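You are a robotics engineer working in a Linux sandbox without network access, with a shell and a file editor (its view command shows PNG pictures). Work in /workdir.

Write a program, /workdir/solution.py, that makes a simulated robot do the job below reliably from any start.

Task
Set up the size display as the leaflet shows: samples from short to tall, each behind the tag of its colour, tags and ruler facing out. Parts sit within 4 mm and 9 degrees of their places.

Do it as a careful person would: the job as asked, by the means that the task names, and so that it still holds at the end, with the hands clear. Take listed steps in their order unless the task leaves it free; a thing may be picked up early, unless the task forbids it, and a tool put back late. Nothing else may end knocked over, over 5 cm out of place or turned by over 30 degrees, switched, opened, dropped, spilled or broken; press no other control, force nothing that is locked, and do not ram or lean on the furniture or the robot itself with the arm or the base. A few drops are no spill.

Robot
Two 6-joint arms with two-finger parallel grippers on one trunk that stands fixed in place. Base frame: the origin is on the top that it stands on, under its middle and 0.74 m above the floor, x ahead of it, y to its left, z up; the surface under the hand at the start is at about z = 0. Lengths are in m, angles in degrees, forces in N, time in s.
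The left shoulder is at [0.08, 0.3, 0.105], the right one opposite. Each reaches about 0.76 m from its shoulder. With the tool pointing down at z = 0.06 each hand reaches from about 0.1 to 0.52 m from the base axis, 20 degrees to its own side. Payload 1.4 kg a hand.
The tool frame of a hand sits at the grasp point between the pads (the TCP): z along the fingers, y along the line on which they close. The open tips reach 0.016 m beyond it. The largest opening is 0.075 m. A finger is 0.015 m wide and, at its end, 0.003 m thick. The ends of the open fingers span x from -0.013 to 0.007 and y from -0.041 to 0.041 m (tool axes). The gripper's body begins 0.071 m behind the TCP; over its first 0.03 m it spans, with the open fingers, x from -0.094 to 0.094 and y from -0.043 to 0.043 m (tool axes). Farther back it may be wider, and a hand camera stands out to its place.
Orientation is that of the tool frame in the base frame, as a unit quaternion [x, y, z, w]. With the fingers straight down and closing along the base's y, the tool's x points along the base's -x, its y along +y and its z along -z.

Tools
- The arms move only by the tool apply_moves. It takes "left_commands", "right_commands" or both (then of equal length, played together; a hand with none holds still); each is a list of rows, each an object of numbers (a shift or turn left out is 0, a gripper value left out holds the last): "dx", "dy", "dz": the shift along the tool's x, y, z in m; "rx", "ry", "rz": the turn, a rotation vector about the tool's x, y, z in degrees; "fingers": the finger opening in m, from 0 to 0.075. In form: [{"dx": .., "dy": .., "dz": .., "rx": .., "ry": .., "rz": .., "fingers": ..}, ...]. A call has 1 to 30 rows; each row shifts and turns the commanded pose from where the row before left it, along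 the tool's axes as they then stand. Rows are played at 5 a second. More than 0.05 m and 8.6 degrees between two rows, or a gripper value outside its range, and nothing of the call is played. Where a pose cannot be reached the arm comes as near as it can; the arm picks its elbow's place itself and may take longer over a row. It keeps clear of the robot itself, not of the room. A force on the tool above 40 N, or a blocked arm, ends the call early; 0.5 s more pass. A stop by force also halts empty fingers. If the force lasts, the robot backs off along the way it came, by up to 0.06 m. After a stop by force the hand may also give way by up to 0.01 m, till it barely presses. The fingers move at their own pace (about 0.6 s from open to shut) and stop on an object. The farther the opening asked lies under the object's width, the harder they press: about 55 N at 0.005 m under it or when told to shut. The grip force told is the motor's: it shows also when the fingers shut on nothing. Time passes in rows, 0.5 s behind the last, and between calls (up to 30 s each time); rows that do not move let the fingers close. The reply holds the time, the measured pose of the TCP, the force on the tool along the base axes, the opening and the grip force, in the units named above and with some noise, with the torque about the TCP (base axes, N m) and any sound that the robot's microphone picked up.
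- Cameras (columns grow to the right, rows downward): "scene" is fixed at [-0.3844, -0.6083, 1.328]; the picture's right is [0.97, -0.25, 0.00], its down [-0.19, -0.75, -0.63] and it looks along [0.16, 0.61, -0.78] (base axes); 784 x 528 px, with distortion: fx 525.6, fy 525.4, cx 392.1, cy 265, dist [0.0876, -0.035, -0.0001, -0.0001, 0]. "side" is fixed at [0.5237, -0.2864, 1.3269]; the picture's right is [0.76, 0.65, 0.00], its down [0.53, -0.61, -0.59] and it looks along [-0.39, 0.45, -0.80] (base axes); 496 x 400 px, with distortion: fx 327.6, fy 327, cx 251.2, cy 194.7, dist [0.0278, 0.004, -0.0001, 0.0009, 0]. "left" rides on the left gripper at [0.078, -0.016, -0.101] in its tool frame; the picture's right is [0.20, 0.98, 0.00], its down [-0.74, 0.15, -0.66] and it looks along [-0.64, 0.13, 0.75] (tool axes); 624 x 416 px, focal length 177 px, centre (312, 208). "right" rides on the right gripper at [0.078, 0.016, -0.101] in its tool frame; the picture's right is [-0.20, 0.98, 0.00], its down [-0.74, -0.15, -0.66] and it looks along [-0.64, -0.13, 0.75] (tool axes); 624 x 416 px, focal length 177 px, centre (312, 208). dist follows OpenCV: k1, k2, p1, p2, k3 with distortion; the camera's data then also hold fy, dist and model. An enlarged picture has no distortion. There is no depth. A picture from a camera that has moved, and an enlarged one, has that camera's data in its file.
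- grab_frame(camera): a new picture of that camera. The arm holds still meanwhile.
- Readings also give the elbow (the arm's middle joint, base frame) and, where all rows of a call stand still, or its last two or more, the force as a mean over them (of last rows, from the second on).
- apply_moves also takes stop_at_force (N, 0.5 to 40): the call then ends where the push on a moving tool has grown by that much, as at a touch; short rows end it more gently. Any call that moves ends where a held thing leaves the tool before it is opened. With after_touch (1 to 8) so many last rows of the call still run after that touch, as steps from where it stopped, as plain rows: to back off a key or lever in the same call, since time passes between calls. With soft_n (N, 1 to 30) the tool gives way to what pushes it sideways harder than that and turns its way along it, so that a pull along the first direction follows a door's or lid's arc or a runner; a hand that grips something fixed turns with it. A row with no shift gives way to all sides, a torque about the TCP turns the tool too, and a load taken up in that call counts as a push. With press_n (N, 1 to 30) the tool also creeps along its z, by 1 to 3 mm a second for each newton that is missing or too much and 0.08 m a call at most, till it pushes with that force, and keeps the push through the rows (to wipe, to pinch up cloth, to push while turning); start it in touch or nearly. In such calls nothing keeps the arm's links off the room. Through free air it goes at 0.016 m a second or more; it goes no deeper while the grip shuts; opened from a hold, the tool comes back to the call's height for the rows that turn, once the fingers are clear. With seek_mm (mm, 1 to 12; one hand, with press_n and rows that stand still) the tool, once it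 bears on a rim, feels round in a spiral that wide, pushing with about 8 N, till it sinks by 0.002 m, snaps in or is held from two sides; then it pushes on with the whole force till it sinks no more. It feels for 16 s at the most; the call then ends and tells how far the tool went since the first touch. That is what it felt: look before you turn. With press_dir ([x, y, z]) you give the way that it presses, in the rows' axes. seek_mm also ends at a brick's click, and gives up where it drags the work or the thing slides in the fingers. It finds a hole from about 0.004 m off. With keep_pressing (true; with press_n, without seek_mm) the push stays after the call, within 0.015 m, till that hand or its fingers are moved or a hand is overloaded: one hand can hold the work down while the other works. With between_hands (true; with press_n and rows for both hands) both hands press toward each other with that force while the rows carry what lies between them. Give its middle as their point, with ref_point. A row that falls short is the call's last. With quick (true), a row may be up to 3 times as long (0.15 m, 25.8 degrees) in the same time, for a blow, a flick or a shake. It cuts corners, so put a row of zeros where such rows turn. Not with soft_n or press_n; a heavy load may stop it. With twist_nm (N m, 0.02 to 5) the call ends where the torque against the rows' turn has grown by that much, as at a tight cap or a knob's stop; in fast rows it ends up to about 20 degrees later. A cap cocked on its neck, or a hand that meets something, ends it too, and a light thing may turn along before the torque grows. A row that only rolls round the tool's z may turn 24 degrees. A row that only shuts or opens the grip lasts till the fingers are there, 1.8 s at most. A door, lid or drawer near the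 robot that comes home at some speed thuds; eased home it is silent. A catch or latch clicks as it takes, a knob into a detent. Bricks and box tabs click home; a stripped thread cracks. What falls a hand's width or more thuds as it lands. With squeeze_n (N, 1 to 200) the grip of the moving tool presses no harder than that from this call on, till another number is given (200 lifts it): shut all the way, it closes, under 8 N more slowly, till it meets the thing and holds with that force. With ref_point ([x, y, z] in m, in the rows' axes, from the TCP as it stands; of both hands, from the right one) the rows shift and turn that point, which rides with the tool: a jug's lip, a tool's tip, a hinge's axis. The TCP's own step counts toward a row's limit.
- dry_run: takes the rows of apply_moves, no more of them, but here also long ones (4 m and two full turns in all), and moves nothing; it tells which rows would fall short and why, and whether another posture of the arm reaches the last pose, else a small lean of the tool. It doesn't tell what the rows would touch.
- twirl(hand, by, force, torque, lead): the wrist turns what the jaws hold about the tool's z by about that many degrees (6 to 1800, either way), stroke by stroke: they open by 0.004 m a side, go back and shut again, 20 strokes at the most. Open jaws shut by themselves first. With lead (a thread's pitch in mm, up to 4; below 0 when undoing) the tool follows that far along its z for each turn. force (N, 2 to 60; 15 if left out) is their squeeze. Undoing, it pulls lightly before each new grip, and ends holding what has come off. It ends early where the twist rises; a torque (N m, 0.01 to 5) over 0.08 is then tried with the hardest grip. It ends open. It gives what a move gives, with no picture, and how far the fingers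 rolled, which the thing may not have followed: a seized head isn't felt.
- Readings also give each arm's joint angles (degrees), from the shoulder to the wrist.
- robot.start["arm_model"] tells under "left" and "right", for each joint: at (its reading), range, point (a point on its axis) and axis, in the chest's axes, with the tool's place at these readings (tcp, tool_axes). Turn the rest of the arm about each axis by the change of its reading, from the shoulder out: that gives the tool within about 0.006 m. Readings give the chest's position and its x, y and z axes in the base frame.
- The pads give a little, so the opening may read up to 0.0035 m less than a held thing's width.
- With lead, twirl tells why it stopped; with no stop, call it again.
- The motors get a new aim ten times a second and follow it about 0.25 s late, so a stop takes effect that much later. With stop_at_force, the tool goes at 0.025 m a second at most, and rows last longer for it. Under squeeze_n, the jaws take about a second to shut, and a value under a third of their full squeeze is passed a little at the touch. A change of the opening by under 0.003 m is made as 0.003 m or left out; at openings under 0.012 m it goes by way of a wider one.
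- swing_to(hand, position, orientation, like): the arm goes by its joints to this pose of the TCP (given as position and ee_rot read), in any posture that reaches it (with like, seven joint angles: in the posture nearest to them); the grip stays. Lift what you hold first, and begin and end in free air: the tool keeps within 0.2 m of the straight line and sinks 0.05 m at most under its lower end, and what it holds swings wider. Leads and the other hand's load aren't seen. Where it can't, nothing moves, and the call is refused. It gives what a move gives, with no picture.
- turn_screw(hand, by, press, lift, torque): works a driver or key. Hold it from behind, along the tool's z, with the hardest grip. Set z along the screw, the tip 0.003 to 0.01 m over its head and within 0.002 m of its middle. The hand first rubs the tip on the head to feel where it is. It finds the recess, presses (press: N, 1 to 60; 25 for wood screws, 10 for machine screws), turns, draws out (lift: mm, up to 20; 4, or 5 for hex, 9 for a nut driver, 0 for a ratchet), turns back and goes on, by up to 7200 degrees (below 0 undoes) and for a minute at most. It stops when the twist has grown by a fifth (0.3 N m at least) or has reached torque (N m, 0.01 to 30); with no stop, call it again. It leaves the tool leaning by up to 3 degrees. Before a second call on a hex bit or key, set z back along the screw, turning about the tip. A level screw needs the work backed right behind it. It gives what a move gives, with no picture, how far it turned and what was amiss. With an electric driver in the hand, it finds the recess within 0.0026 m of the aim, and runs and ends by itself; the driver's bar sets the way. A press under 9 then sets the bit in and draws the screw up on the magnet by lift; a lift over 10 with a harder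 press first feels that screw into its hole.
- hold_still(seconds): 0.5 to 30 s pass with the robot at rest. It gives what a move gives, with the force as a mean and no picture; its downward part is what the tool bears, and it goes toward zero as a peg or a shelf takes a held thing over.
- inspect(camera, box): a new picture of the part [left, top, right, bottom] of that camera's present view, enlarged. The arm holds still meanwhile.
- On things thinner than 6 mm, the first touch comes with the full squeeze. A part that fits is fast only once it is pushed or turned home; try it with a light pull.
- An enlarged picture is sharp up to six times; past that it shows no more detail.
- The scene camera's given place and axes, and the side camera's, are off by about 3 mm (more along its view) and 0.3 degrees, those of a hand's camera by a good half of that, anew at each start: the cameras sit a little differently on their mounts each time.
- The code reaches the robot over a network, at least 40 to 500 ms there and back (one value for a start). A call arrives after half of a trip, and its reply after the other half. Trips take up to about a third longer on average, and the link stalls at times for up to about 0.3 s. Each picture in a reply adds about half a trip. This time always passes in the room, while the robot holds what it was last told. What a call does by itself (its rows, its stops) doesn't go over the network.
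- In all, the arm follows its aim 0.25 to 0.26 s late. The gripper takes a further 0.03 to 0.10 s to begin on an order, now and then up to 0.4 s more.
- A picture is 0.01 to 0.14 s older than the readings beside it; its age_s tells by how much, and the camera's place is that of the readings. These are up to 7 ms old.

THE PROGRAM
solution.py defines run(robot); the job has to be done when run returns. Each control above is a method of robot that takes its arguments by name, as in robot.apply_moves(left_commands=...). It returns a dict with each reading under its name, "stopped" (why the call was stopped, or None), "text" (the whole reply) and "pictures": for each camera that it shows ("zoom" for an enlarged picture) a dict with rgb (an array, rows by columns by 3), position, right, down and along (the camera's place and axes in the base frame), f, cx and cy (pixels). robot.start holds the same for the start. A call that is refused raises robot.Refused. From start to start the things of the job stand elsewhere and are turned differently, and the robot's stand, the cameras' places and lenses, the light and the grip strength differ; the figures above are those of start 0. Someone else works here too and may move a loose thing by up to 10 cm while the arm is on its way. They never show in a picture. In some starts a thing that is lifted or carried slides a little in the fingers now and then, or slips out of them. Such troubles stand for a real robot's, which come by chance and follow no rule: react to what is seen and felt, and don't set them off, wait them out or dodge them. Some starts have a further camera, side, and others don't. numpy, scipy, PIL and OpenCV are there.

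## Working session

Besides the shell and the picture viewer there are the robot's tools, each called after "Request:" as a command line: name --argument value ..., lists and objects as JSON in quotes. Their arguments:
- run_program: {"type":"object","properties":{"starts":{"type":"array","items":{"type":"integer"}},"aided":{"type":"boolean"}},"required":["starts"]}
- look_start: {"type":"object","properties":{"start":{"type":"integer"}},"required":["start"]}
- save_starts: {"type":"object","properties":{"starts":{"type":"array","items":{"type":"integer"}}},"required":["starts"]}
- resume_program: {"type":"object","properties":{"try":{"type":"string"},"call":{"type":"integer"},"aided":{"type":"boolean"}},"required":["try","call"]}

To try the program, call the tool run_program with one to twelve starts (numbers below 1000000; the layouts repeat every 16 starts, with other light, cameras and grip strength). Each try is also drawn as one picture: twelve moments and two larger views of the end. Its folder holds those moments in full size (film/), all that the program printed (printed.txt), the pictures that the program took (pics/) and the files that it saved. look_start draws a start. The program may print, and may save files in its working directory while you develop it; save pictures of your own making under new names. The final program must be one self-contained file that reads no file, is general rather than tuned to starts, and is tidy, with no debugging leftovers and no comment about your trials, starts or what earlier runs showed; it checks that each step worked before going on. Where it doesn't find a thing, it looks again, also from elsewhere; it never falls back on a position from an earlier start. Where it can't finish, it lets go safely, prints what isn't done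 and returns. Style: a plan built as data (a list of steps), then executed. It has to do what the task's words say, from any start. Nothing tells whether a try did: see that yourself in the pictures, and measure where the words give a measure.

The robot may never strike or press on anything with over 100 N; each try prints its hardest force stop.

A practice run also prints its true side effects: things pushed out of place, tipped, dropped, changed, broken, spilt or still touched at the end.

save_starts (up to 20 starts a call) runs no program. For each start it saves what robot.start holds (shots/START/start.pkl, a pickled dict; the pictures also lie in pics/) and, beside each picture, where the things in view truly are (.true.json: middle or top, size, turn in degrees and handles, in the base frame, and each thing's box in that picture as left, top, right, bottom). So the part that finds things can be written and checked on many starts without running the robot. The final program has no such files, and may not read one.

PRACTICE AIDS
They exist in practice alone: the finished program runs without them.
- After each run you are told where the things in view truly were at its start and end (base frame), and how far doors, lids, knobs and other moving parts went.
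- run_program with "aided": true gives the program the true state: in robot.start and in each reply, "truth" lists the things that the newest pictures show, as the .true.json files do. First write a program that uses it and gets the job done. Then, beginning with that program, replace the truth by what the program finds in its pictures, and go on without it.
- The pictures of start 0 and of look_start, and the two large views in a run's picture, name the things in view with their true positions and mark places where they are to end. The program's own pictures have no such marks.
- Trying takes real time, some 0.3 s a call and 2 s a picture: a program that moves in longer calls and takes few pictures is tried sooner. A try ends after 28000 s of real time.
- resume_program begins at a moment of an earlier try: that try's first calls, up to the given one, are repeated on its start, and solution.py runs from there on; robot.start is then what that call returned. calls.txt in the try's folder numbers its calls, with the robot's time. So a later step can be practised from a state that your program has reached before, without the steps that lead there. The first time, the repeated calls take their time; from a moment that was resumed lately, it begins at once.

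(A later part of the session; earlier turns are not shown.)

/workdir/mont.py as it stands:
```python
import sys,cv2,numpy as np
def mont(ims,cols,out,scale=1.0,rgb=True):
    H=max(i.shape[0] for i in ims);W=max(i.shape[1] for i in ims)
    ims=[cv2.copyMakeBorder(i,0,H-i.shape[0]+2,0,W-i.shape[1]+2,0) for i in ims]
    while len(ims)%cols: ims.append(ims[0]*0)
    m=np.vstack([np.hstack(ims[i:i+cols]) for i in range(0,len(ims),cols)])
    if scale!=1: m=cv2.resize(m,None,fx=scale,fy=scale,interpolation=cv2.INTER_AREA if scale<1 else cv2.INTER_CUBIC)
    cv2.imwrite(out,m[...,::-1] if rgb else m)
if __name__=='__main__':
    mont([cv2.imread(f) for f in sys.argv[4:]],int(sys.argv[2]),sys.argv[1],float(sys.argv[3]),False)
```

View /workdir/tmp/a.png

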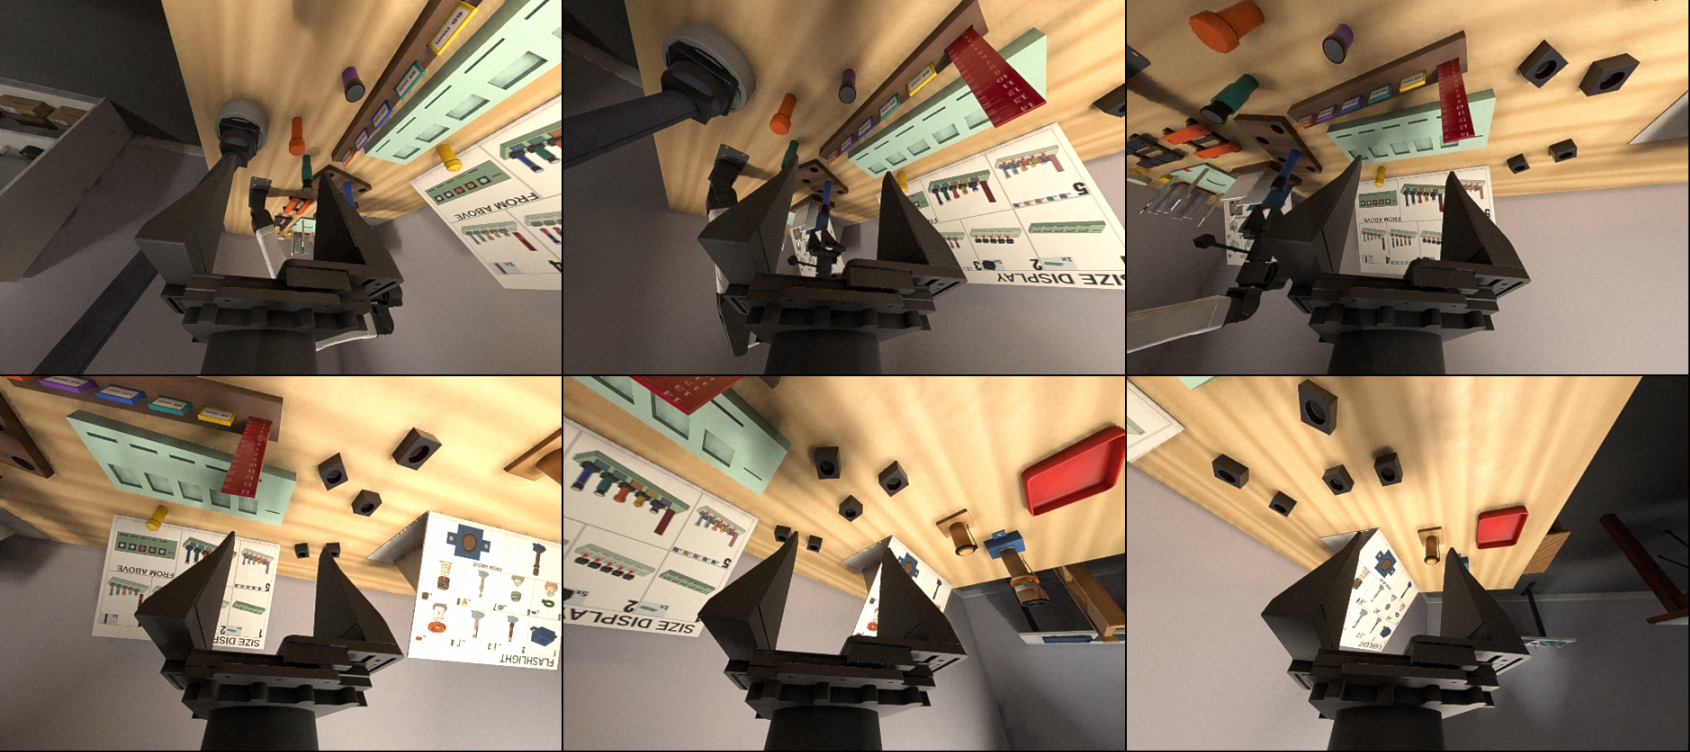

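View /workdir/tmp/b.png

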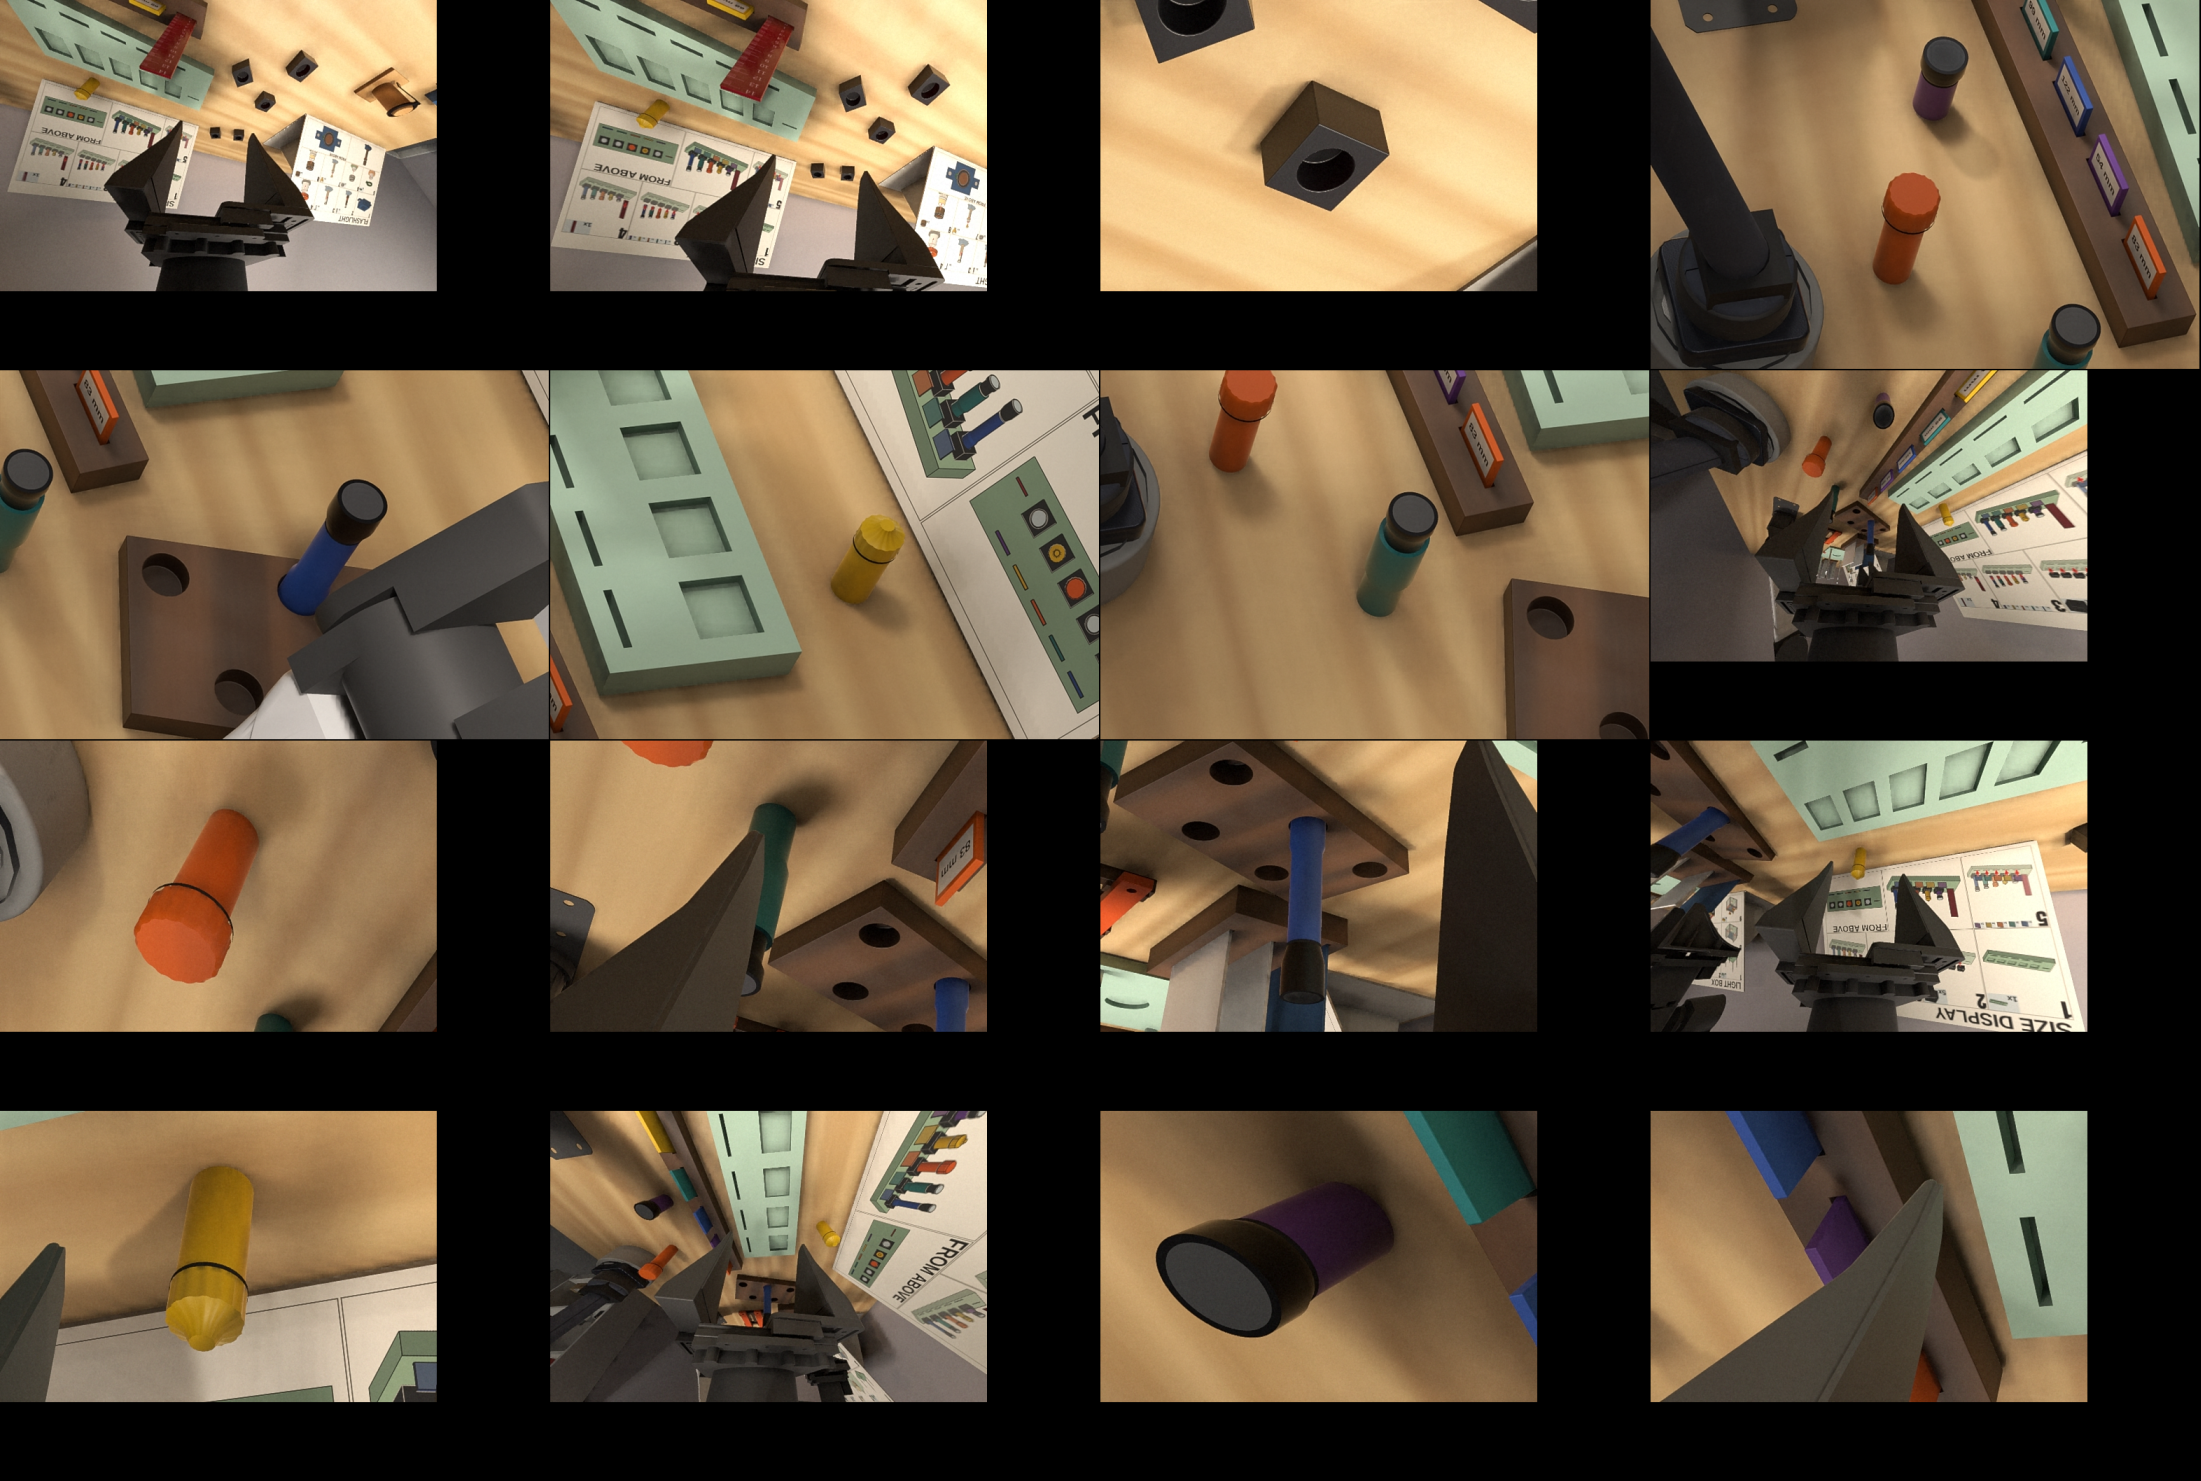

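```bash
mkdir -p /workdir/src /workdir/dev && cd /workdir && cat > src/00_head.py <<'EOF'
"""Set up the size display: plinths, samples from short to tall, ruler and tags.

The hand cameras find the things and, from views of the board, the errors of the arms' readings.
Every part is then looked at, taken, measured in the hand, fitted into its seat and checked.
Lengths are in m and angles in radians; a frame is a 4 x 4 matrix.
"""
import itertools
from dataclasses import dataclass, field

import cv2
import numpy as np
from scipy import ndimage
from scipy.optimize import least_squares
from scipy.spatial.transform import Rotation

MM = 1e-3
DEG = np.pi / 180
X, Y, Z = 0, 1, 2


class Failed(Exception):
    """A step did not work; the message says why."""
EOF
cat > src/10_geometry.py <<'EOF'
# ---------------------------------------------------------------- geometry

def shift(x=0.0, y=0.0, z=0.0):
    T = np.tile(np.eye(4), np.broadcast(x, y, z).shape + (1, 1))
    T[..., X, 3], T[..., Y, 3], T[..., Z, 3] = x, y, z
    return T


def turn(axis, angle):
    T = np.tile(np.eye(4), np.shape(angle) + (1, 1))
    i, j = (axis + 1) % 3, (axis + 2) % 3
    T[..., i, i] = T[..., j, j] = np.cos(angle)
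    T[..., j, i], T[..., i, j] = np.sin(angle), -np.sin(angle)
    return T


def standing(x, y, yaw=0.0, z=0.0):
    return shift(x, y, z) @ turn(Z, yaw)


def inv(T):
    return np.linalg.inv(T)


def twist(v):
    """The frame for a shift and a rotation vector."""
    v = np.asarray(v, float)
    T = shift(v[..., 0], v[..., 1], v[..., 2])
    T[..., :3, :3] = Rotation.from_rotvec(v[..., 3:].reshape(-1, 3)).as_matrix().reshape(v.shape[:-1] + (3, 3))
    return T


def untwist(T):
    angles = Rotation.from_matrix(T[..., :3, :3].reshape(-1, 3, 3)).as_rotvec()
    return np.concatenate([T[..., :3, 3], angles.reshape(T.shape[:-2] + (3,))], -1)


def apply(T, points):
    return np.asarray(points) @ np.swapaxes(T[..., :3, :3], -1, -2) + (T[..., None, :3, 3] if T.ndim > 2 else T[:3, 3])


def norm(v):
    return np.linalg.norm(v, axis=-1)


def unit(v):
    return v / np.maximum(norm(v), 1e-12)[..., None]


def heading(T):
    return np.arctan2(T[..., Y, X], T[..., X, X])


def lean(T):
    return np.arccos(np.clip(T[..., Z, Z], -1, 1))


def ramp(value, low, high):
    return np.clip((value - low) / (high - low), 0, 1)
EOF
cat > src/20_arm.py <<'EOF'
# ---------------------------------------------------------------- arms

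# Joints, from the shoulder out: yaw, shoulder, elbow, pitch, side, roll.
SIDES = {"left": 1, "right": -1}
TOOL_DOWN = turn(Y, np.pi)
WRIST_TO_TCP = np.array([0.044, 0, 0.1663])
LOWEST = np.array([-146, -85, 5, -86, -85, -115]) * DEG
HIGHEST = np.array([146, 115, 172, 86, 85, 115]) * DEG
FRICTION = np.array([0.28, 0.85, 0.65, 0.5, 0.58, 0.55]) * DEG    # how far a moving joint trails its aim
OPEN = 0.075

# The errors of an arm's readings, with their likely sizes.
OFFSET, BASE, TOOL, CAMERA, SAG, PLAY = (slice(*ends) for ends in itertools.pairwise((0, 6, 12, 15, 18, 22, 28)))
ERROR_SIZE = np.r_[np.array([1, 1, 1, 3, 3, 3]) * DEG, 3 * MM, 3 * MM, 6 * MM, np.array([1, 1, 0.3]) * DEG,
                   [3 * MM] * 3, [0.2 * DEG] * 3, np.array([0.05, 0.1, 0.5, 0.5]) * DEG, [0.1 * DEG] * 6]


def links(q):
    """The frames of upper arm, forearm, wrist and tool, seen from the foot of the arm's first joint."""
    q = np.moveaxis(q, -1, 0)
    upper = turn(Z, q[0]) @ shift(0.02) @ turn(Y, q[1])
    fore = upper @ shift(z=0.264) @ turn(Y, q[2] - np.pi / 2)
    wrist = fore @ shift(0.245, 0, 0.06) @ turn(Y, q[3] - np.pi / 2)
    return upper, fore, wrist, wrist @ shift(z=-0.074) @ turn(X, q[4]) @ turn(Z, q[5]) @ TOOL_DOWN @ shift(*WRIST_TO_TCP)


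def joints_for(tool):
    """The joints that give these tool frames (seen as in links); NaN where they are too far."""
    x, y, z = np.moveaxis(tool[..., :3, 3] - tool[..., :3, :3] @ WRIST_TO_TCP, -1, 0)
    yaw = np.arctan2(y, x)
    M = turn(Z, -yaw) @ tool @ TOOL_DOWN
    tilt = np.arctan2(M[..., X, Z], M[..., Z, Z])
    out, up = np.hypot(x, y) - 0.02 + 0.074 * np.sin(tilt), z + 0.074 * np.cos(tilt)
    upper, fore = 0.264, np.hypot(0.245, 0.06)
    with np.errstate(invalid="ignore"):
        bend = np.arccos((out ** 2 + up ** 2 - upper ** 2 - fore ** 2) / (2 * upper * fore))
    shoulder = np.arctan2(out, up) - np.arctan2(fore * np.sin(bend), upper + fore * np.cos(bend))
    elbow = bend + np.arctan2(0.06, 0.245)
    return np.stack([yaw, shoulder, elbow, tilt - shoulder - elbow + np.pi,
                     np.arcsin(np.clip(-M[..., Y, Z], -1, 1)), np.arctan2(M[..., Y, X], M[..., Y, Y])], -1)


def weight_torques(q):
    """Roughly what the arm's own weight asks of the shoulder, elbow, pitch and side joints (N m)."""
    upper, fore, wrist, _ = links(q * [0, 1, 1, 1, 1, 1])
    hand = wrist @ shift(z=-0.074) @ turn(X, q[..., 4]) @ shift(z=-0.08)
    pitch = 7 * (hand - wrist)[..., X, 3] - 0.4 * wrist[..., X, Z]
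    elbow = pitch + 17 * (wrist - fore)[..., X, 3]
    return np.stack([elbow + 28 * (fore - upper)[..., X, 3], elbow, pitch,
                     -7 * hand[..., Y, 3] * wrist[..., Z, Z]], -1)


class Arm:
    """One arm. `read` and `aim` are its measured and commanded joints; `error` turns readings into true poses."""

    def __init__(self, robot, hand):
        self.robot, self.hand, self.side = robot, hand, SIDES[hand]
        self.foot = shift(0.06, 0.3 * self.side, 0.105)
        self.error = np.zeros(len(ERROR_SIZE))
        self.mount = None
        self.note(robot.start)
        self.aim = self.read.copy()
        self.opening = OPEN

    def note(self, reply):
        j = np.radians(reply[f"{self.hand}_joint angles"])
        s = self.side
        tool = links(np.array([-s * j[0], j[1], j[3], j[4], s * (j[5] - np.pi / 2), s * j[6]]))[-1]
        tool[:3, 3] = reply[f"{self.hand}_position"] - self.foot[:3, 3]
        self.read = joints_for(tool)
        self.width = reply[f"{self.hand}_width"]

    def true_links(self, q, pull=0.0, error=None):
        """The links in the base frame for these readings; `pull` is the aim's lead over them."""
        error = self.error if error is None else error
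        true = q + error[..., OFFSET] + error[..., PLAY] * np.clip(pull / FRICTION, -1, 1)
        true[..., 1:5] += error[..., SAG] * weight_torques(q)
        foot = self.foot @ twist(error[..., BASE])
        *arm, tool = (foot @ link for link in links(true))
        return *arm, tool @ shift(*np.moveaxis(error[..., TOOL], -1, 0))

    def tool(self, q=None):
        if q is None:
            return self.true_links(self.read, self.aim - self.read)[-1]
        return self.true_links(q)[-1]

    def solve(self, tool):
        """The readings at which the tool truly has these poses; NaN where it can't."""
        true = joints_for(inv(self.foot @ twist(self.error[BASE])) @ tool @ shift(*-self.error[TOOL]))
        q = true - self.error[OFFSET]
        q[..., 1:5] -= self.error[SAG] * weight_torques(q)
        return np.where(((q > LOWEST) & (q < HIGHEST)).all(-1, keepdims=True), q, np.nan)

    def play(self, aims, fingers=None, **options):
        """Send one row for each aim, or more where a step is too long for one."""
        aims = np.vstack([self.aim, aims])
        while True:
            tools = links(aims)[-1]
            steps = untwist(inv(tools[:-1]) @ tools[1:])
            long = np.flatnonzero((norm(steps[:, :3]) > 0.045) | (norm(steps[:, 3:]) > 8.3 * DEG))
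            if not len(long):
                break
            aims = np.insert(aims, long + 1, (aims[long] + aims[long + 1]) / 2, axis=0)
        rows = [dict(zip(("dx", "dy", "dz", "rx", "ry", "rz"), map(float, step / [1, 1, 1, DEG, DEG, DEG])))
                for step in steps]
        if fingers is not None:
            rows[0]["fingers"] = self.opening = float(np.clip(fingers, 0, OPEN))
        for first in range(0, len(rows), 30):
            reply = self.robot.apply_moves(**{f"{self.hand}_commands": rows[first:first + 30]}, **options)
            self.note(reply)
            if reply["stopped"] or any("out of reach" in key for key in reply):
                self.aim = self.read.copy()
                raise Failed(f"the {self.hand} arm stopped short ({reply['stopped'] or 'out of reach'})")
        self.aim = aims[-1]
        return reply

    def travel(self, waypoints, fingers=None, pace=1.0):
        """Go through these joint positions, easing in and out, with the aim ahead by the joints' friction."""
        corners = np.vstack([self.read, waypoints])
        cost = np.abs(np.diff(corners, axis=0)) * np.array([1.6, 1.6, 1.4, 1, 1, 0.8]) / (7 * DEG * pace)
        along = np.r_[0, np.cumsum(norm(cost) + 1e-9)]
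        t = np.linspace(0, 1, int(along[-1] * 1.3) + 4)
        path = np.stack([np.interp(along[-1] * (t - 0.3 * np.sin(2 * np.pi * t) / np.pi), along, joint)
                         for joint in corners.T], -1)
        lead = np.sign(np.diff(path, axis=0)) * FRICTION
        return self.play(path[1:] + lead, fingers)
EOF
cat > build.py <<'EOF'
#!/usr/bin/env python3
"""build.py [dev-file ...]: lib.py = src/*; solution.py = src/* (+ dev files appended)"""
import glob,sys
src='\n\n'.join(open(f).read() for f in sorted(glob.glob('/workdir/src/*.py')))
open('/workdir/lib.py','w').write(src)
open('/workdir/solution.py','w').write(src+''.join('\n\n'+open(f).read() for f in sys.argv[1:]))
print(src.count('\n'),'lines')
EOF
python3 build.py && python3 - <<'EOF'
import sys; sys.path.insert(0,'/workdir')
from lib import *
import pickle
np.set_printoptions(precision=3,suppress=True,linewidth=170)
class R: start=pickle.load(open('shots/0/start.pkl','rb'))
a=Arm(R,'left'); print(a.read/DEG, a.tool())
p=R.start['pictures']['left']; print({k:v for k,v in p.items() if k!='rgb'})
print(R.start['arm_model']['left']['at'])
CAM=shift(.078,-.016,-.1005)
for sh,el,pi,sd,ro in [(-30,85,85,0,90),(-35,80,85,0,90),(-40,85,85,0,90),(-25,80,85,0,90),(-30,90,85,0,90),(-30,90,85,15,90),(-30,90,85,-15,90),(-20,80,85,0,90),(-10,70,85,0,90)]:
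    q=np.array([0,sh,el,pi,sd,ro])*DEG; L=a.true_links(q); T=L[-1]
    print((sh,el,pi,sd,ro),'tilt',180-sh-el-pi,'tcp',T[:3,3]-[.06,.3,0],'cam',(T@CAM)[:3,3]-[.06,.3,0],'view',T[:3,:3]@[-.642,.133,.755],'elbow',L[1][:3,3]-[.06,.3,0])
print(weight_torques(np.array([[0,4,99,77,0,0],[0,40,60,60,20,0]])*DEG))
EOF
```

```text
211 lines
[-0.565  4.006 99.192 77.003 -0.7   -0.335] [[-1.     0.016 -0.004  0.306]
 [ 0.016  1.    -0.012  0.296]
 [ 0.003 -0.012 -1.     0.131]
 [ 0.     0.     0.     1.   ]]
{'position': array([0.228, 0.282, 0.232]), 'right': array([-0.187,  0.982, -0.01 ]), 'down': array([0.744, 0.149, 0.651]), 'along': array([ 0.641,  0.114, -0.759]), 'f': 177.0, 'cx': 312.0, 'cy': 208.0, 'age_s': 0.101}
[0.58, 4.0, 0.0, 99.2, 77.02, 89.34, -0.28]
(-30, 85, 85, 0, 90) tilt 40 tcp [ 0.209 -0.044  0.339] cam [ 0.156 -0.122  0.426] view [ 0.383  0.642 -0.664] elbow [-0.112  0.     0.334]
(-35, 80, 85, 0, 90) tilt 50 tcp [ 0.183 -0.044  0.382] cam [ 0.117 -0.122  0.459] view [ 0.493  0.642 -0.587] elbow [-0.131  0.     0.321]
(-40, 85, 85, 0, 90) tilt 50 tcp [ 0.165 -0.044  0.368] cam [ 0.098 -0.122  0.445] view [ 0.493  0.642 -0.587] elbow [-0.15   0.     0.307]
(-25, 80, 85, 0, 90) tilt 40 tcp [ 0.229 -0.044  0.35 ] cam [ 0.177 -0.122  0.437] view [ 0.383  0.642 -0.664] elbow [-0.092  0.     0.344]
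(-30, 90, 85, 0, 90) tilt 35 tcp [ 0.208 -0.044  0.311] cam [ 0.163 -0.122  0.403] view [ 0.324  0.642 -0.695] elbow [-0.112  0.     0.334]
(-30, 90, 85, 15, 90) tilt 35 tcp [0.211 0.001 0.307] cam [ 0.18  -0.101  0.379] view [ 0.214  0.816 -0.538] elbow [-0.112  0.     0.334]
(-30, 90, 85, -15, 90) tilt 35 tcp [ 0.198 -0.086  0.325] cam [ 0.144 -0.135  0.43 ] view [ 0.405  0.425 -0.81 ] elbow [-0.112  0.     0.334]
(-20, 80, 85, 0, 90) tilt 35 tcp [ 0.25  -0.044  0.331] cam [ 0.205 -0.122  0.422] view [ 0.324  0.642 -0.695] elbow [-0.07   0.     0.353]
(-10, 70, 85, 0, 90) tilt 35 tcp [ 0.294 -0.044  0.343] cam [ 0.25  -0.122  0.434] view [ 0.324  0.642 -0.695] elbow [-0.026  0.     0.365]
[[ 4.803  4.288 -0.    -0.   ]
 [ 9.524  4.773  0.494 -0.18 ]]
```

```bash
cd /workdir && python3 - <<'EOF'
import sys; sys.path.insert(0,'/workdir')
from lib import *
import pickle
np.set_printoptions(precision=4,suppress=True,linewidth=170)
for s in range(16):
    class R: start=pickle.load(open(f'shots/{s}/start.pkl','rb'))
    out=[]
    for h in SIDES:
        a=Arm(R,h);p=R.start['pictures'][h];C=np.eye(4);C[:3]=np.c_[p['right'],p['down'],p['along'],p['position']]
        m=untwist(inv(a.tool(a.read))@C);out.append((m[:3]*1000).round(1).tolist()+np.degrees(m[3:]).round(1).tolist()+[p['f'],p['cx'],p['cy'],p['rgb'].shape[:2],'dist' in p])
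    print(s,*out)
L=pickle.load(open('runs/005_start1/log.pkl','rb'))
for l in L[:4]: print(l['box'],{k:v for k,v in l['pic'].items() if k!='rgb'})
EOF
```

```text
0 [77.8, -16.3, -100.8, -34.3, -27.9, 74.8, 177.0, 312.0, 208.0, (416, 624), False] [78.1, 16.4, -100.0, -29.4, -36.1, 96.9, 177.0, 312.0, 208.0, (416, 624), False]
1 [78.2, -16.3, -100.6, -34.3, -28.0, 74.7, 177.0, 312.0, 208.0, (416, 624), False] [77.8, 16.8, -99.6, -29.5, -36.2, 96.8, 177.0, 312.0, 208.0, (416, 624), False]
2 [77.8, -16.5, -100.8, -34.2, -27.9, 74.7, 177.0, 312.0, 208.0, (416, 624), False] [78.1, 16.3, -100.0, -29.3, -36.1, 96.8, 177.0, 312.0, 208.0, (416, 624), False]
3 [77.8, -16.0, -100.7, -34.5, -27.9, 74.7, 177.0, 312.0, 208.0, (416, 624), False] [77.1, 16.6, -100.0, -29.5, -36.2, 96.8, 177.0, 312.0, 208.0, (416, 624), False]
4 [78.2, -16.0, -100.5, -34.3, -27.9, 74.7, 177.0, 312.0, 208.0, (416, 624), False] [78.1, 16.9, -99.9, -29.5, -36.3, 96.9, 177.0, 312.0, 208.0, (416, 624), False]
5 [77.6, -16.5, -100.5, -34.3, -27.9, 74.7, 177.0, 312.0, 208.0, (416, 624), False] [78.2, 15.1, -99.6, -29.5, -36.2, 96.8, 177.0, 312.0, 208.0, (416, 624), False]
6 [77.8, -16.4, -100.8, -34.4, -27.9, 74.7, 177.0, 312.0, 208.0, (416, 624), False] [78.2, 16.2, -100.0, -29.5, -36.2, 96.8, 177.0, 312.0, 208.0, (416, 624), False]
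7 [77.6, -16.1, -100.6, -34.4, -27.8, 74.7, 177.0, 312.0, 208.0, (416, 624), False] [76.9, 16.4, -99.6, -29.5, -36.1, 96.9, 177.0, 312.0, 208.0, (416, 624), False]
8 [77.2, -16.1, -100.8, -34.3, -27.9, 74.6, 177.0, 312.0, 208.0, (416, 624), False] [77.1, 15.2, -100.0, -29.5, -36.1, 96.7, 177.0, 312.0, 208.0, (416, 624), False]
9 [77.6, -15.9, -100.7, -34.5, -28.0, 74.8, 177.0, 312.0, 208.0, (416, 624), False] [76.9, 16.6, -99.8, -29.6, -36.2, 96.8, 177.0, 312.0, 208.0, (416, 624), False]
10 [78.0, -16.0, -100.8, -34.3, -28.0, 74.7, 177.0, 312.0, 208.0, (416, 624), False] [77.6, 17.2, -99.6, -29.5, -36.4, 96.9, 177.0, 312.0, 208.0, (416, 624), False]
11 [77.9, -16.0, -100.4, -34.3, -28.0, 74.6, 177.0, 312.0, 208.0, (416, 624), False] [77.1, 16.7, -99.7, -29.6, -36.4, 96.7, 177.0, 312.0, 208.0, (416, 624), False]
12 [77.8, -16.7, -100.3, -34.4, -28.0, 74.7, 177.0, 312.0, 208.0, (416, 624), False] [78.5, 16.8, -99.4, -29.6, -36.2, 96.9, 177.0, 312.0, 208.0, (416, 624), False]
13 [77.9, -16.3, -100.9, -34.4, -27.9, 74.6, 177.0, 312.0, 208.0, (416, 624), False] [78.4, 15.9, -99.7, -29.4, -36.2, 96.8, 177.0, 312.0, 208.0, (416, 624), False]
14 [77.2, -16.1, -100.9, -34.4, -28.0, 74.7, 177.0, 312.0, 208.0, (416, 624), False] [77.8, 15.3, -99.8, -29.5, -36.2, 96.9, 177.0, 312.0, 208.0, (416, 624), False]
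15 [77.9, -15.9, -100.2, -34.3, -27.8, 74.8, 177.0, 312.0, 208.0, (416, 624), False] [76.9, 15.4, -99.6, -29.4, -36.1, 96.8, 177.0, 312.0, 208.0, (416, 624), False]
None {'position': array([0.2852, 0.2056, 0.2008]), 'right': array([-0.1988,  0.9801, -0.0039]), 'down': array([0.755 , 0.1557, 0.6369]), 'along': array([ 0.6248,  0.1237, -0.771 ]), 'f': 177.0, 'cx': 312.0, 'cy': 208.0, 'age_s': 0.042}
[156, 0, 468, 208] {'position': array([0.2852, 0.2056, 0.2008]), 'right': array([-0.1988,  0.9801, -0.0038]), 'down': array([0.7551, 0.1557, 0.6369]), 'along': array([ 0.6248,  0.1237, -0.771 ]), 'f': 354.1, 'cx': 312.0, 'cy': 416.0, 'age_s': 0.041}
None {'position': array([0.283 , 0.1057, 0.2013]), 'right': array([-0.1984,  0.9799, -0.0214]), 'down': array([0.7367, 0.1635, 0.6561]), 'along': array([ 0.6465,  0.1144, -0.7543]), 'f': 177.0, 'cx': 312.0, 'cy': 208.0, 'age_s': 0.04}
[156, 0, 468, 208] {'position': array([0.283 , 0.1057, 0.2013]), 'right': array([-0.1983,  0.9799, -0.0215]), 'down': array([0.7367, 0.1635, 0.6562]), 'along': array([ 0.6465,  0.1143, -0.7543]), 'f': 354.1, 'cx': 312.0, 'cy': 416.0, 'age_s': 0.015}
```

```bash
cd /workdir && python3 - <<'EOF'
import sys; sys.path.insert(0,'/workdir')
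from lib import *
import pickle
np.set_printoptions(precision=3,suppress=True,linewidth=170)
class R: start=pickle.load(open(f'shots/0/start.pkl','rb'))
for d in ('006_start12','006_start17','006_start18'):
  L=pickle.load(open(f'runs/{d}/log.pkl','rb'))
  for h in SIDES:
    a=Arm(R,h);M=[]
    for l in L:
        if l['cam']!=h: continue
        a.note(l['read']);p=l['pic'];C=np.eye(4);C[:3]=np.c_[p['right'],p['down'],p['along'],p['position']]
        M.append(untwist(inv(a.tool(a.read))@C)/[MM,MM,MM,DEG,DEG,DEG])
    if M: print(d,h,len(M),np.mean(M,0),np.std(M,0))
EOF
```

```text
006_start12 left 32 [  77.882  -16.386 -100.696  -34.407  -27.926   74.667] [0.334 0.28  0.167 0.061 0.049 0.045]
006_start12 right 18 [  78.952   16.855 -100.152  -29.579  -36.218   96.784] [0.314 0.435 0.198 0.062 0.043 0.031]
006_start17 left 32 [  77.62   -15.895 -100.578  -34.308  -27.938   74.764] [0.218 0.207 0.212 0.047 0.053 0.04 ]
006_start17 right 18 [  78.341   16.435 -100.077  -29.512  -36.289   96.878] [0.511 0.924 0.374 0.042 0.055 0.049]
006_start18 left 32 [  77.885  -15.794 -100.759  -34.243  -27.992   74.786] [0.223 0.215 0.16  0.041 0.046 0.059]
006_start18 right 18 [ 78.121  15.838 -99.763 -29.486 -36.287  96.917] [0.342 0.408 0.172 0.062 0.058 0.048]
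```

```bash
cd /workdir && python3 - <<'EOF'
import sys; sys.path.insert(0,'/workdir')
from lib import *
import pickle
np.set_printoptions(precision=2,suppress=True,linewidth=170)
class R: start=pickle.load(open(f'shots/0/start.pkl','rb'))
for d in ('006_start17',):
  L=pickle.load(open(f'runs/{d}/log.pkl','rb'))
  for h in ('right',):
    a=Arm(R,h);M=[]
    for l in L:
        if l['cam']!=h: continue
        a.note(l['read']);p=l['pic'];C=np.eye(4);C[:3]=np.c_[p['right'],p['down'],p['along'],p['position']]
        T=shift(*l['read'][h+'_position']);T[:3,:3]=Rotation.from_quat(l['read'][h+'_ee_rot']).as_matrix()
        u=[MM,MM,MM,DEG,DEG,DEG]
        print(l['tag'],untwist(inv(a.tool(a.read))@C)/u,untwist(inv(T)@C)[:3]/MM,untwist(inv(T)@a.tool(a.read))[3:]/DEG,a.read/DEG)
print(l['read']['text'][:900])
EOF
```

```text
cal [ 78.27  17.04 -99.98 -29.56 -36.27  96.91] [ 78.27  17.11 -99.97] [ 0.1   0.02 -0.08] [75.59  6.07 95.93 64.1  -6.4  90.21]
hyst0+1 [  78.11   16.73 -100.01  -29.58  -36.27   96.98] [  78.07   16.85 -100.02] [0.07 0.02 0.  ] [75.78  6.02 96.02 64.05 -6.49 90.52]
hyst0-1 [ 78.36  16.8  -99.82 -29.57 -36.29  96.83] [ 78.24  16.97 -99.88] [0.06 0.06 0.05] [75.43  6.1  95.91 64.19 -6.51 90.47]
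hyst3+1 [ 78.06  16.88 -99.78 -29.51 -36.28  96.88] [ 77.94  17.09 -99.83] [0.08 0.06 0.06] [75.67  6.09 96.01 64.69 -6.49 90.43]
hyst3-1 [ 78.56  17.3  -99.71 -29.52 -36.33  96.91] [ 78.58  17.44 -99.66] [ 0.07 -0.02  0.02] [75.9   6.14 96.16 63.8  -6.6  90.4 ]
hyst4+1 [ 78.33  16.79 -99.56 -29.54 -36.28  96.84] [ 78.24  16.95 -99.61] [0.07 0.05 0.04] [75.85  6.11 96.18 64.01 -6.11 90.25]
hyst4-1 [ 78.39  16.86 -99.75 -29.46 -36.39  96.78] [ 78.3   16.63 -99.86] [-0.15  0.05  0.02] [75.93  6.2  96.28 64.12 -7.31 90.17]
cal [  78.52   17.33 -100.24  -29.48  -36.26   96.85] [  78.52   17.44 -100.23] [-0.03 -0.02  0.12] [ 70.82  16.91  99.01  25.58 -10.31  80.58]
cal [ 77.05  15.62 -99.69 -29.48 -36.25  96.87] [ 77.08  15.7  -99.66] [ 0.04 -0.02  0.01] [ 53.89  26.96  58.66  81.78  -8.4  -85.79]
cal [  77.53   17.6  -100.26  -29.42  -36.27   96.95] [  77.65   17.56 -100.17] [ 0.02 -0.06 -0.06] [ 75.88  29.61  67.79  41.89 -20.09  96.32]
cal [  78.31   15.03 -100.43  -29.51  -36.22   96.91] [  78.46   15.06 -100.31] [ 0.01 -0.09  0.  ] [ 50.61  21.97  96.06  19.47   8.3  -21.01]
cal [ 78.55  14.84 -99.87 -29.57 -36.25  96.92] [ 78.61  14.85 -99.81] [ 0.01 -0.04 -0.01] [51.95 20.01 88.53 43.76  4.57 -9.15]
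cal [  78.87   15.54 -100.61  -29.49  -36.39   96.87] [  78.88   15.36 -100.63] [-0.1  -0.01  0.  ] [58.52  8.92 90.16 38.93 12.75  5.56]
cal [  78.71   17.   -100.69  -29.49  -36.25   96.91] [  78.77   17.21 -100.6 ] [ 0.13 -0.04 -0.01] [ 53.2   26.8   47.93  80.07  25.2  100.3 ]
cal [ 77.94  17.1  -99.67 -29.47 -36.39  96.87] [ 77.92  16.96 -99.71] [-0.05  0.02 -0.04] [ 94.55   9.93 107.14  57.55 -24.3   74.65]
cal [  78.17   17.29 -100.04  -29.49  -36.35   96.85] [  78.09   17.31 -100.1 ] [-0.03  0.04  0.05] [ 80.12  26.32  67.01  58.18 -24.81  75.38]
side [  79.21   15.04 -100.64  -29.53  -36.23   96.83] [  79.19   15.02 -100.66] [-0.04  0.    0.04] [36.16 -4.81 88.02 59.87 25.77 28.95]
side [  79.21   15.04 -100.64  -29.54  -36.22   96.82] [  79.19   15.02 -100.66] [-0.04  0.    0.04] [36.16 -4.81 88.02 59.87 25.77 28.95]
clock: 231.8
left_position: [0.3199, 0.1023, 0.2538]
left_ee_rot: [0.004, 0.968, -0.017, 0.249]
left_ft_force: [-1.0, 1.5, -1.9]
left_wrist_torque: [-0.01, 0.0, -0.01]
left_width: 0.04
left_grasp_force: 0.1
left_joint angles: [41.3, 4.2, 0.0, 71.1, 81.0, 107.0, 37.2]
left_elbow: [0.0902, 0.2738, 0.3681]
right_position: [0.3058, -0.0546, 0.2472]
right_ee_rot: [-0.557, 0.741, 0.23, 0.295]
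right_ft_force: [-0.9, -1.8, -2.1]
right_wrist_torque: [-0.03, 0.07, -0.01]
right_width: 0.0751
right_grasp_force: 0.1
right_joint angles: [36.1, -4.8, 0.0, 88.0, 59.9, 64.2, -29.0]
right_elbow: [0.058, -0.301, 0.3679]
right joints allow a turn about the tool's z of: [150.0, -90.0]
chest position: [0.0001, -0.0, 0.1051]
chest axes: [[1.0, 0.0, 0.0], [0.0, 1.0, 0.0], [0.0, 0.0, 1.0]]
```

```bash
cd /workdir && df -h /workdir /tmp | tail -2
cat > dev/hook.py <<'EOF'
import pickle as _pickle, traceback as _tb
class _Logger:
    def __init__(s, robot):
        s.r, s.start, s.Refused, s.log = robot, robot.start, robot.Refused, []
        s.keep('start', {}, robot.start)
    def keep(s, name, kw, reply):
        r = {k: v for k, v in reply.items() if k != 'text' or name in ('dry_run',) or kw.get('press_n') or reply.get('stopped')}
        r['pictures'] = {c: {k: v for k, v in p.items() if k != 'rgb'} for c, p in reply.get('pictures', {}).items()}
        s.log.append((name, kw, r))
    def __getattr__(s, name):
        def call(**kw):
            try: reply = getattr(s.r, name)(**kw)
            except s.Refused as e:
                s.log.append((name, kw, dict(refused=str(e)))); raise
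            s.keep(name, kw, reply); return reply
        return call
_run = run
NOTES = []
def run(robot):
    L = _Logger(robot)
    try: _run(L)
    except Exception: print(_tb.format_exc()[-1500:])
    finally:
        _pickle.dump(L.log, open('log.pkl', 'wb')); _pickle.dump(NOTES, open('notes.pkl', 'wb'))
EOF
cat > dev/survey.py <<'EOF'
def run(robot):
    arms={h:Arm(robot,h) for h in SIDES}
    for a in arms.values():
        T=a.tool();up=a.solve(shift(z=.03)@T)
        q=np.array([a.read[0]/DEG,-30,90,85,0,0])*DEG
        a.travel([up if np.isfinite(up).all() else a.read,q])
    for h,a in arms.items():
        for sgn in (1,-1):
            for yaw in range(-110,71,30):
                try: a.travel([np.array([yaw*sgn,-30,90,85,-15*sgn,90*sgn])*DEG])
                except Failed as e: print(h,yaw,sgn,e)
                a.play([a.aim])
                robot.grab_frame(camera=h)
                for box in ([0,0,312,208],[312,0,624,208]): robot.inspect(camera=h,box=box)
        a.travel([np.array([0,-30,90,85,0,0])*DEG])
EOF
python3 build.py dev/survey.py dev/hook.py
```

```text
/dev/vda        252G  1.8G   80G   3% /
/dev/vda        252G  1.8G   80G   3% /
211 lines
```

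Request:
run_program --starts '[20]' --aided true

```text
start 20: the program ran to its end; ended at 160 s after 150 calls; force stops 0; side effects: none; picture: runs/009_start20/film.png
truly, at the start (base frame, m): display board middle [0.375, 0.28, 0.014], turned -91.0 degrees; short ruler middle [0.24, 0.423, 0.087], turned -88.0 degrees; plinth middle [0.339, 0.585, 0.014], turned 21.0 degrees; key light middle [0.366, -0.066, 0.027], turned 58.0 degrees; size tag middle [0.245, 0.214, 0.032], turned -88.0 degrees; plinth middle [0.438, 0.592, 0.014], turned 155.0 degrees; pill capsule middle [0.092, 0.107, 0.034], turned 40.0 degrees; size tag middle [0.24, 0.373, 0.032], turned -88.0 degrees; plinth middle [0.463, 0.701, 0.014], turned -8.0 degrees; match case middle [0.133, 0.232, 0.042], turned 118.0 degrees; size tag middle [0.246, 0.161, 0.032], turned -88.0 degrees; plinth middle [0.189, 0.666, 0.014], turned -58.0 degrees; monocular middle [0.295, -0.083, 0.05], turned -75.0 degrees; size tag middle [0.242, 0.32, 0.032], turned -88.0 degrees; plinth middle [0.477, 0.511, 0.014], turned -129.0 degrees; penlight middle [0.328, 0.064, 0.066], turned -81.0 degrees
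truly, at the end (base frame, m): display board middle [0.375, 0.28, 0.014], turned -91.0 degrees; short ruler middle [0.24, 0.423, 0.087], turned -88.0 degrees; plinth middle [0.339, 0.585, 0.014], turned 21.0 degrees; key light middle [0.366, -0.066, 0.027], turned 58.0 degrees; size tag middle [0.245, 0.214, 0.032], turned -88.0 degrees; plinth middle [0.438, 0.592, 0.014], turned 155.0 degrees; pill capsule middle [0.092, 0.107, 0.034], turned 40.0 degrees; size tag middle [0.24, 0.373, 0.032], turned -88.0 degrees; plinth middle [0.463, 0.701, 0.014], turned -8.0 degrees; match case middle [0.133, 0.232, 0.042], turned 118.0 degrees; size tag middle [0.246, 0.161, 0.032], turned -88.0 degrees; plinth middle [0.189, 0.666, 0.014], turned -58.0 degrees; monocular middle [0.295, -0.083, 0.05], turned -75.0 degrees; size tag middle [0.242, 0.32, 0.032], turned -88.0 degrees; plinth middle [0.477, 0.511, 0.014], turned -129.0 degrees; penlight middle [0.328, 0.064, 0.066], turned -81.0 degrees
```

```bash
cd /workdir && P=runs/009_start20/pics && ls $P | head -20 && python3 mont.py tmp/a.png 4 0.75 $(ls $P/*_left.png | tail -14)
```

```text
000_left.json
000_left.png
000_right.json
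000_right.png
000_scene.json
000_scene.png
000_side.json
000_side.png
009_left.json
009_left.png
010_zoom.json
010_zoom.png
011_zoom.json
011_zoom.png
014_left.json
014_left.png
015_zoom.json
015_zoom.png
016_zoom.json
016_zoom.png
```

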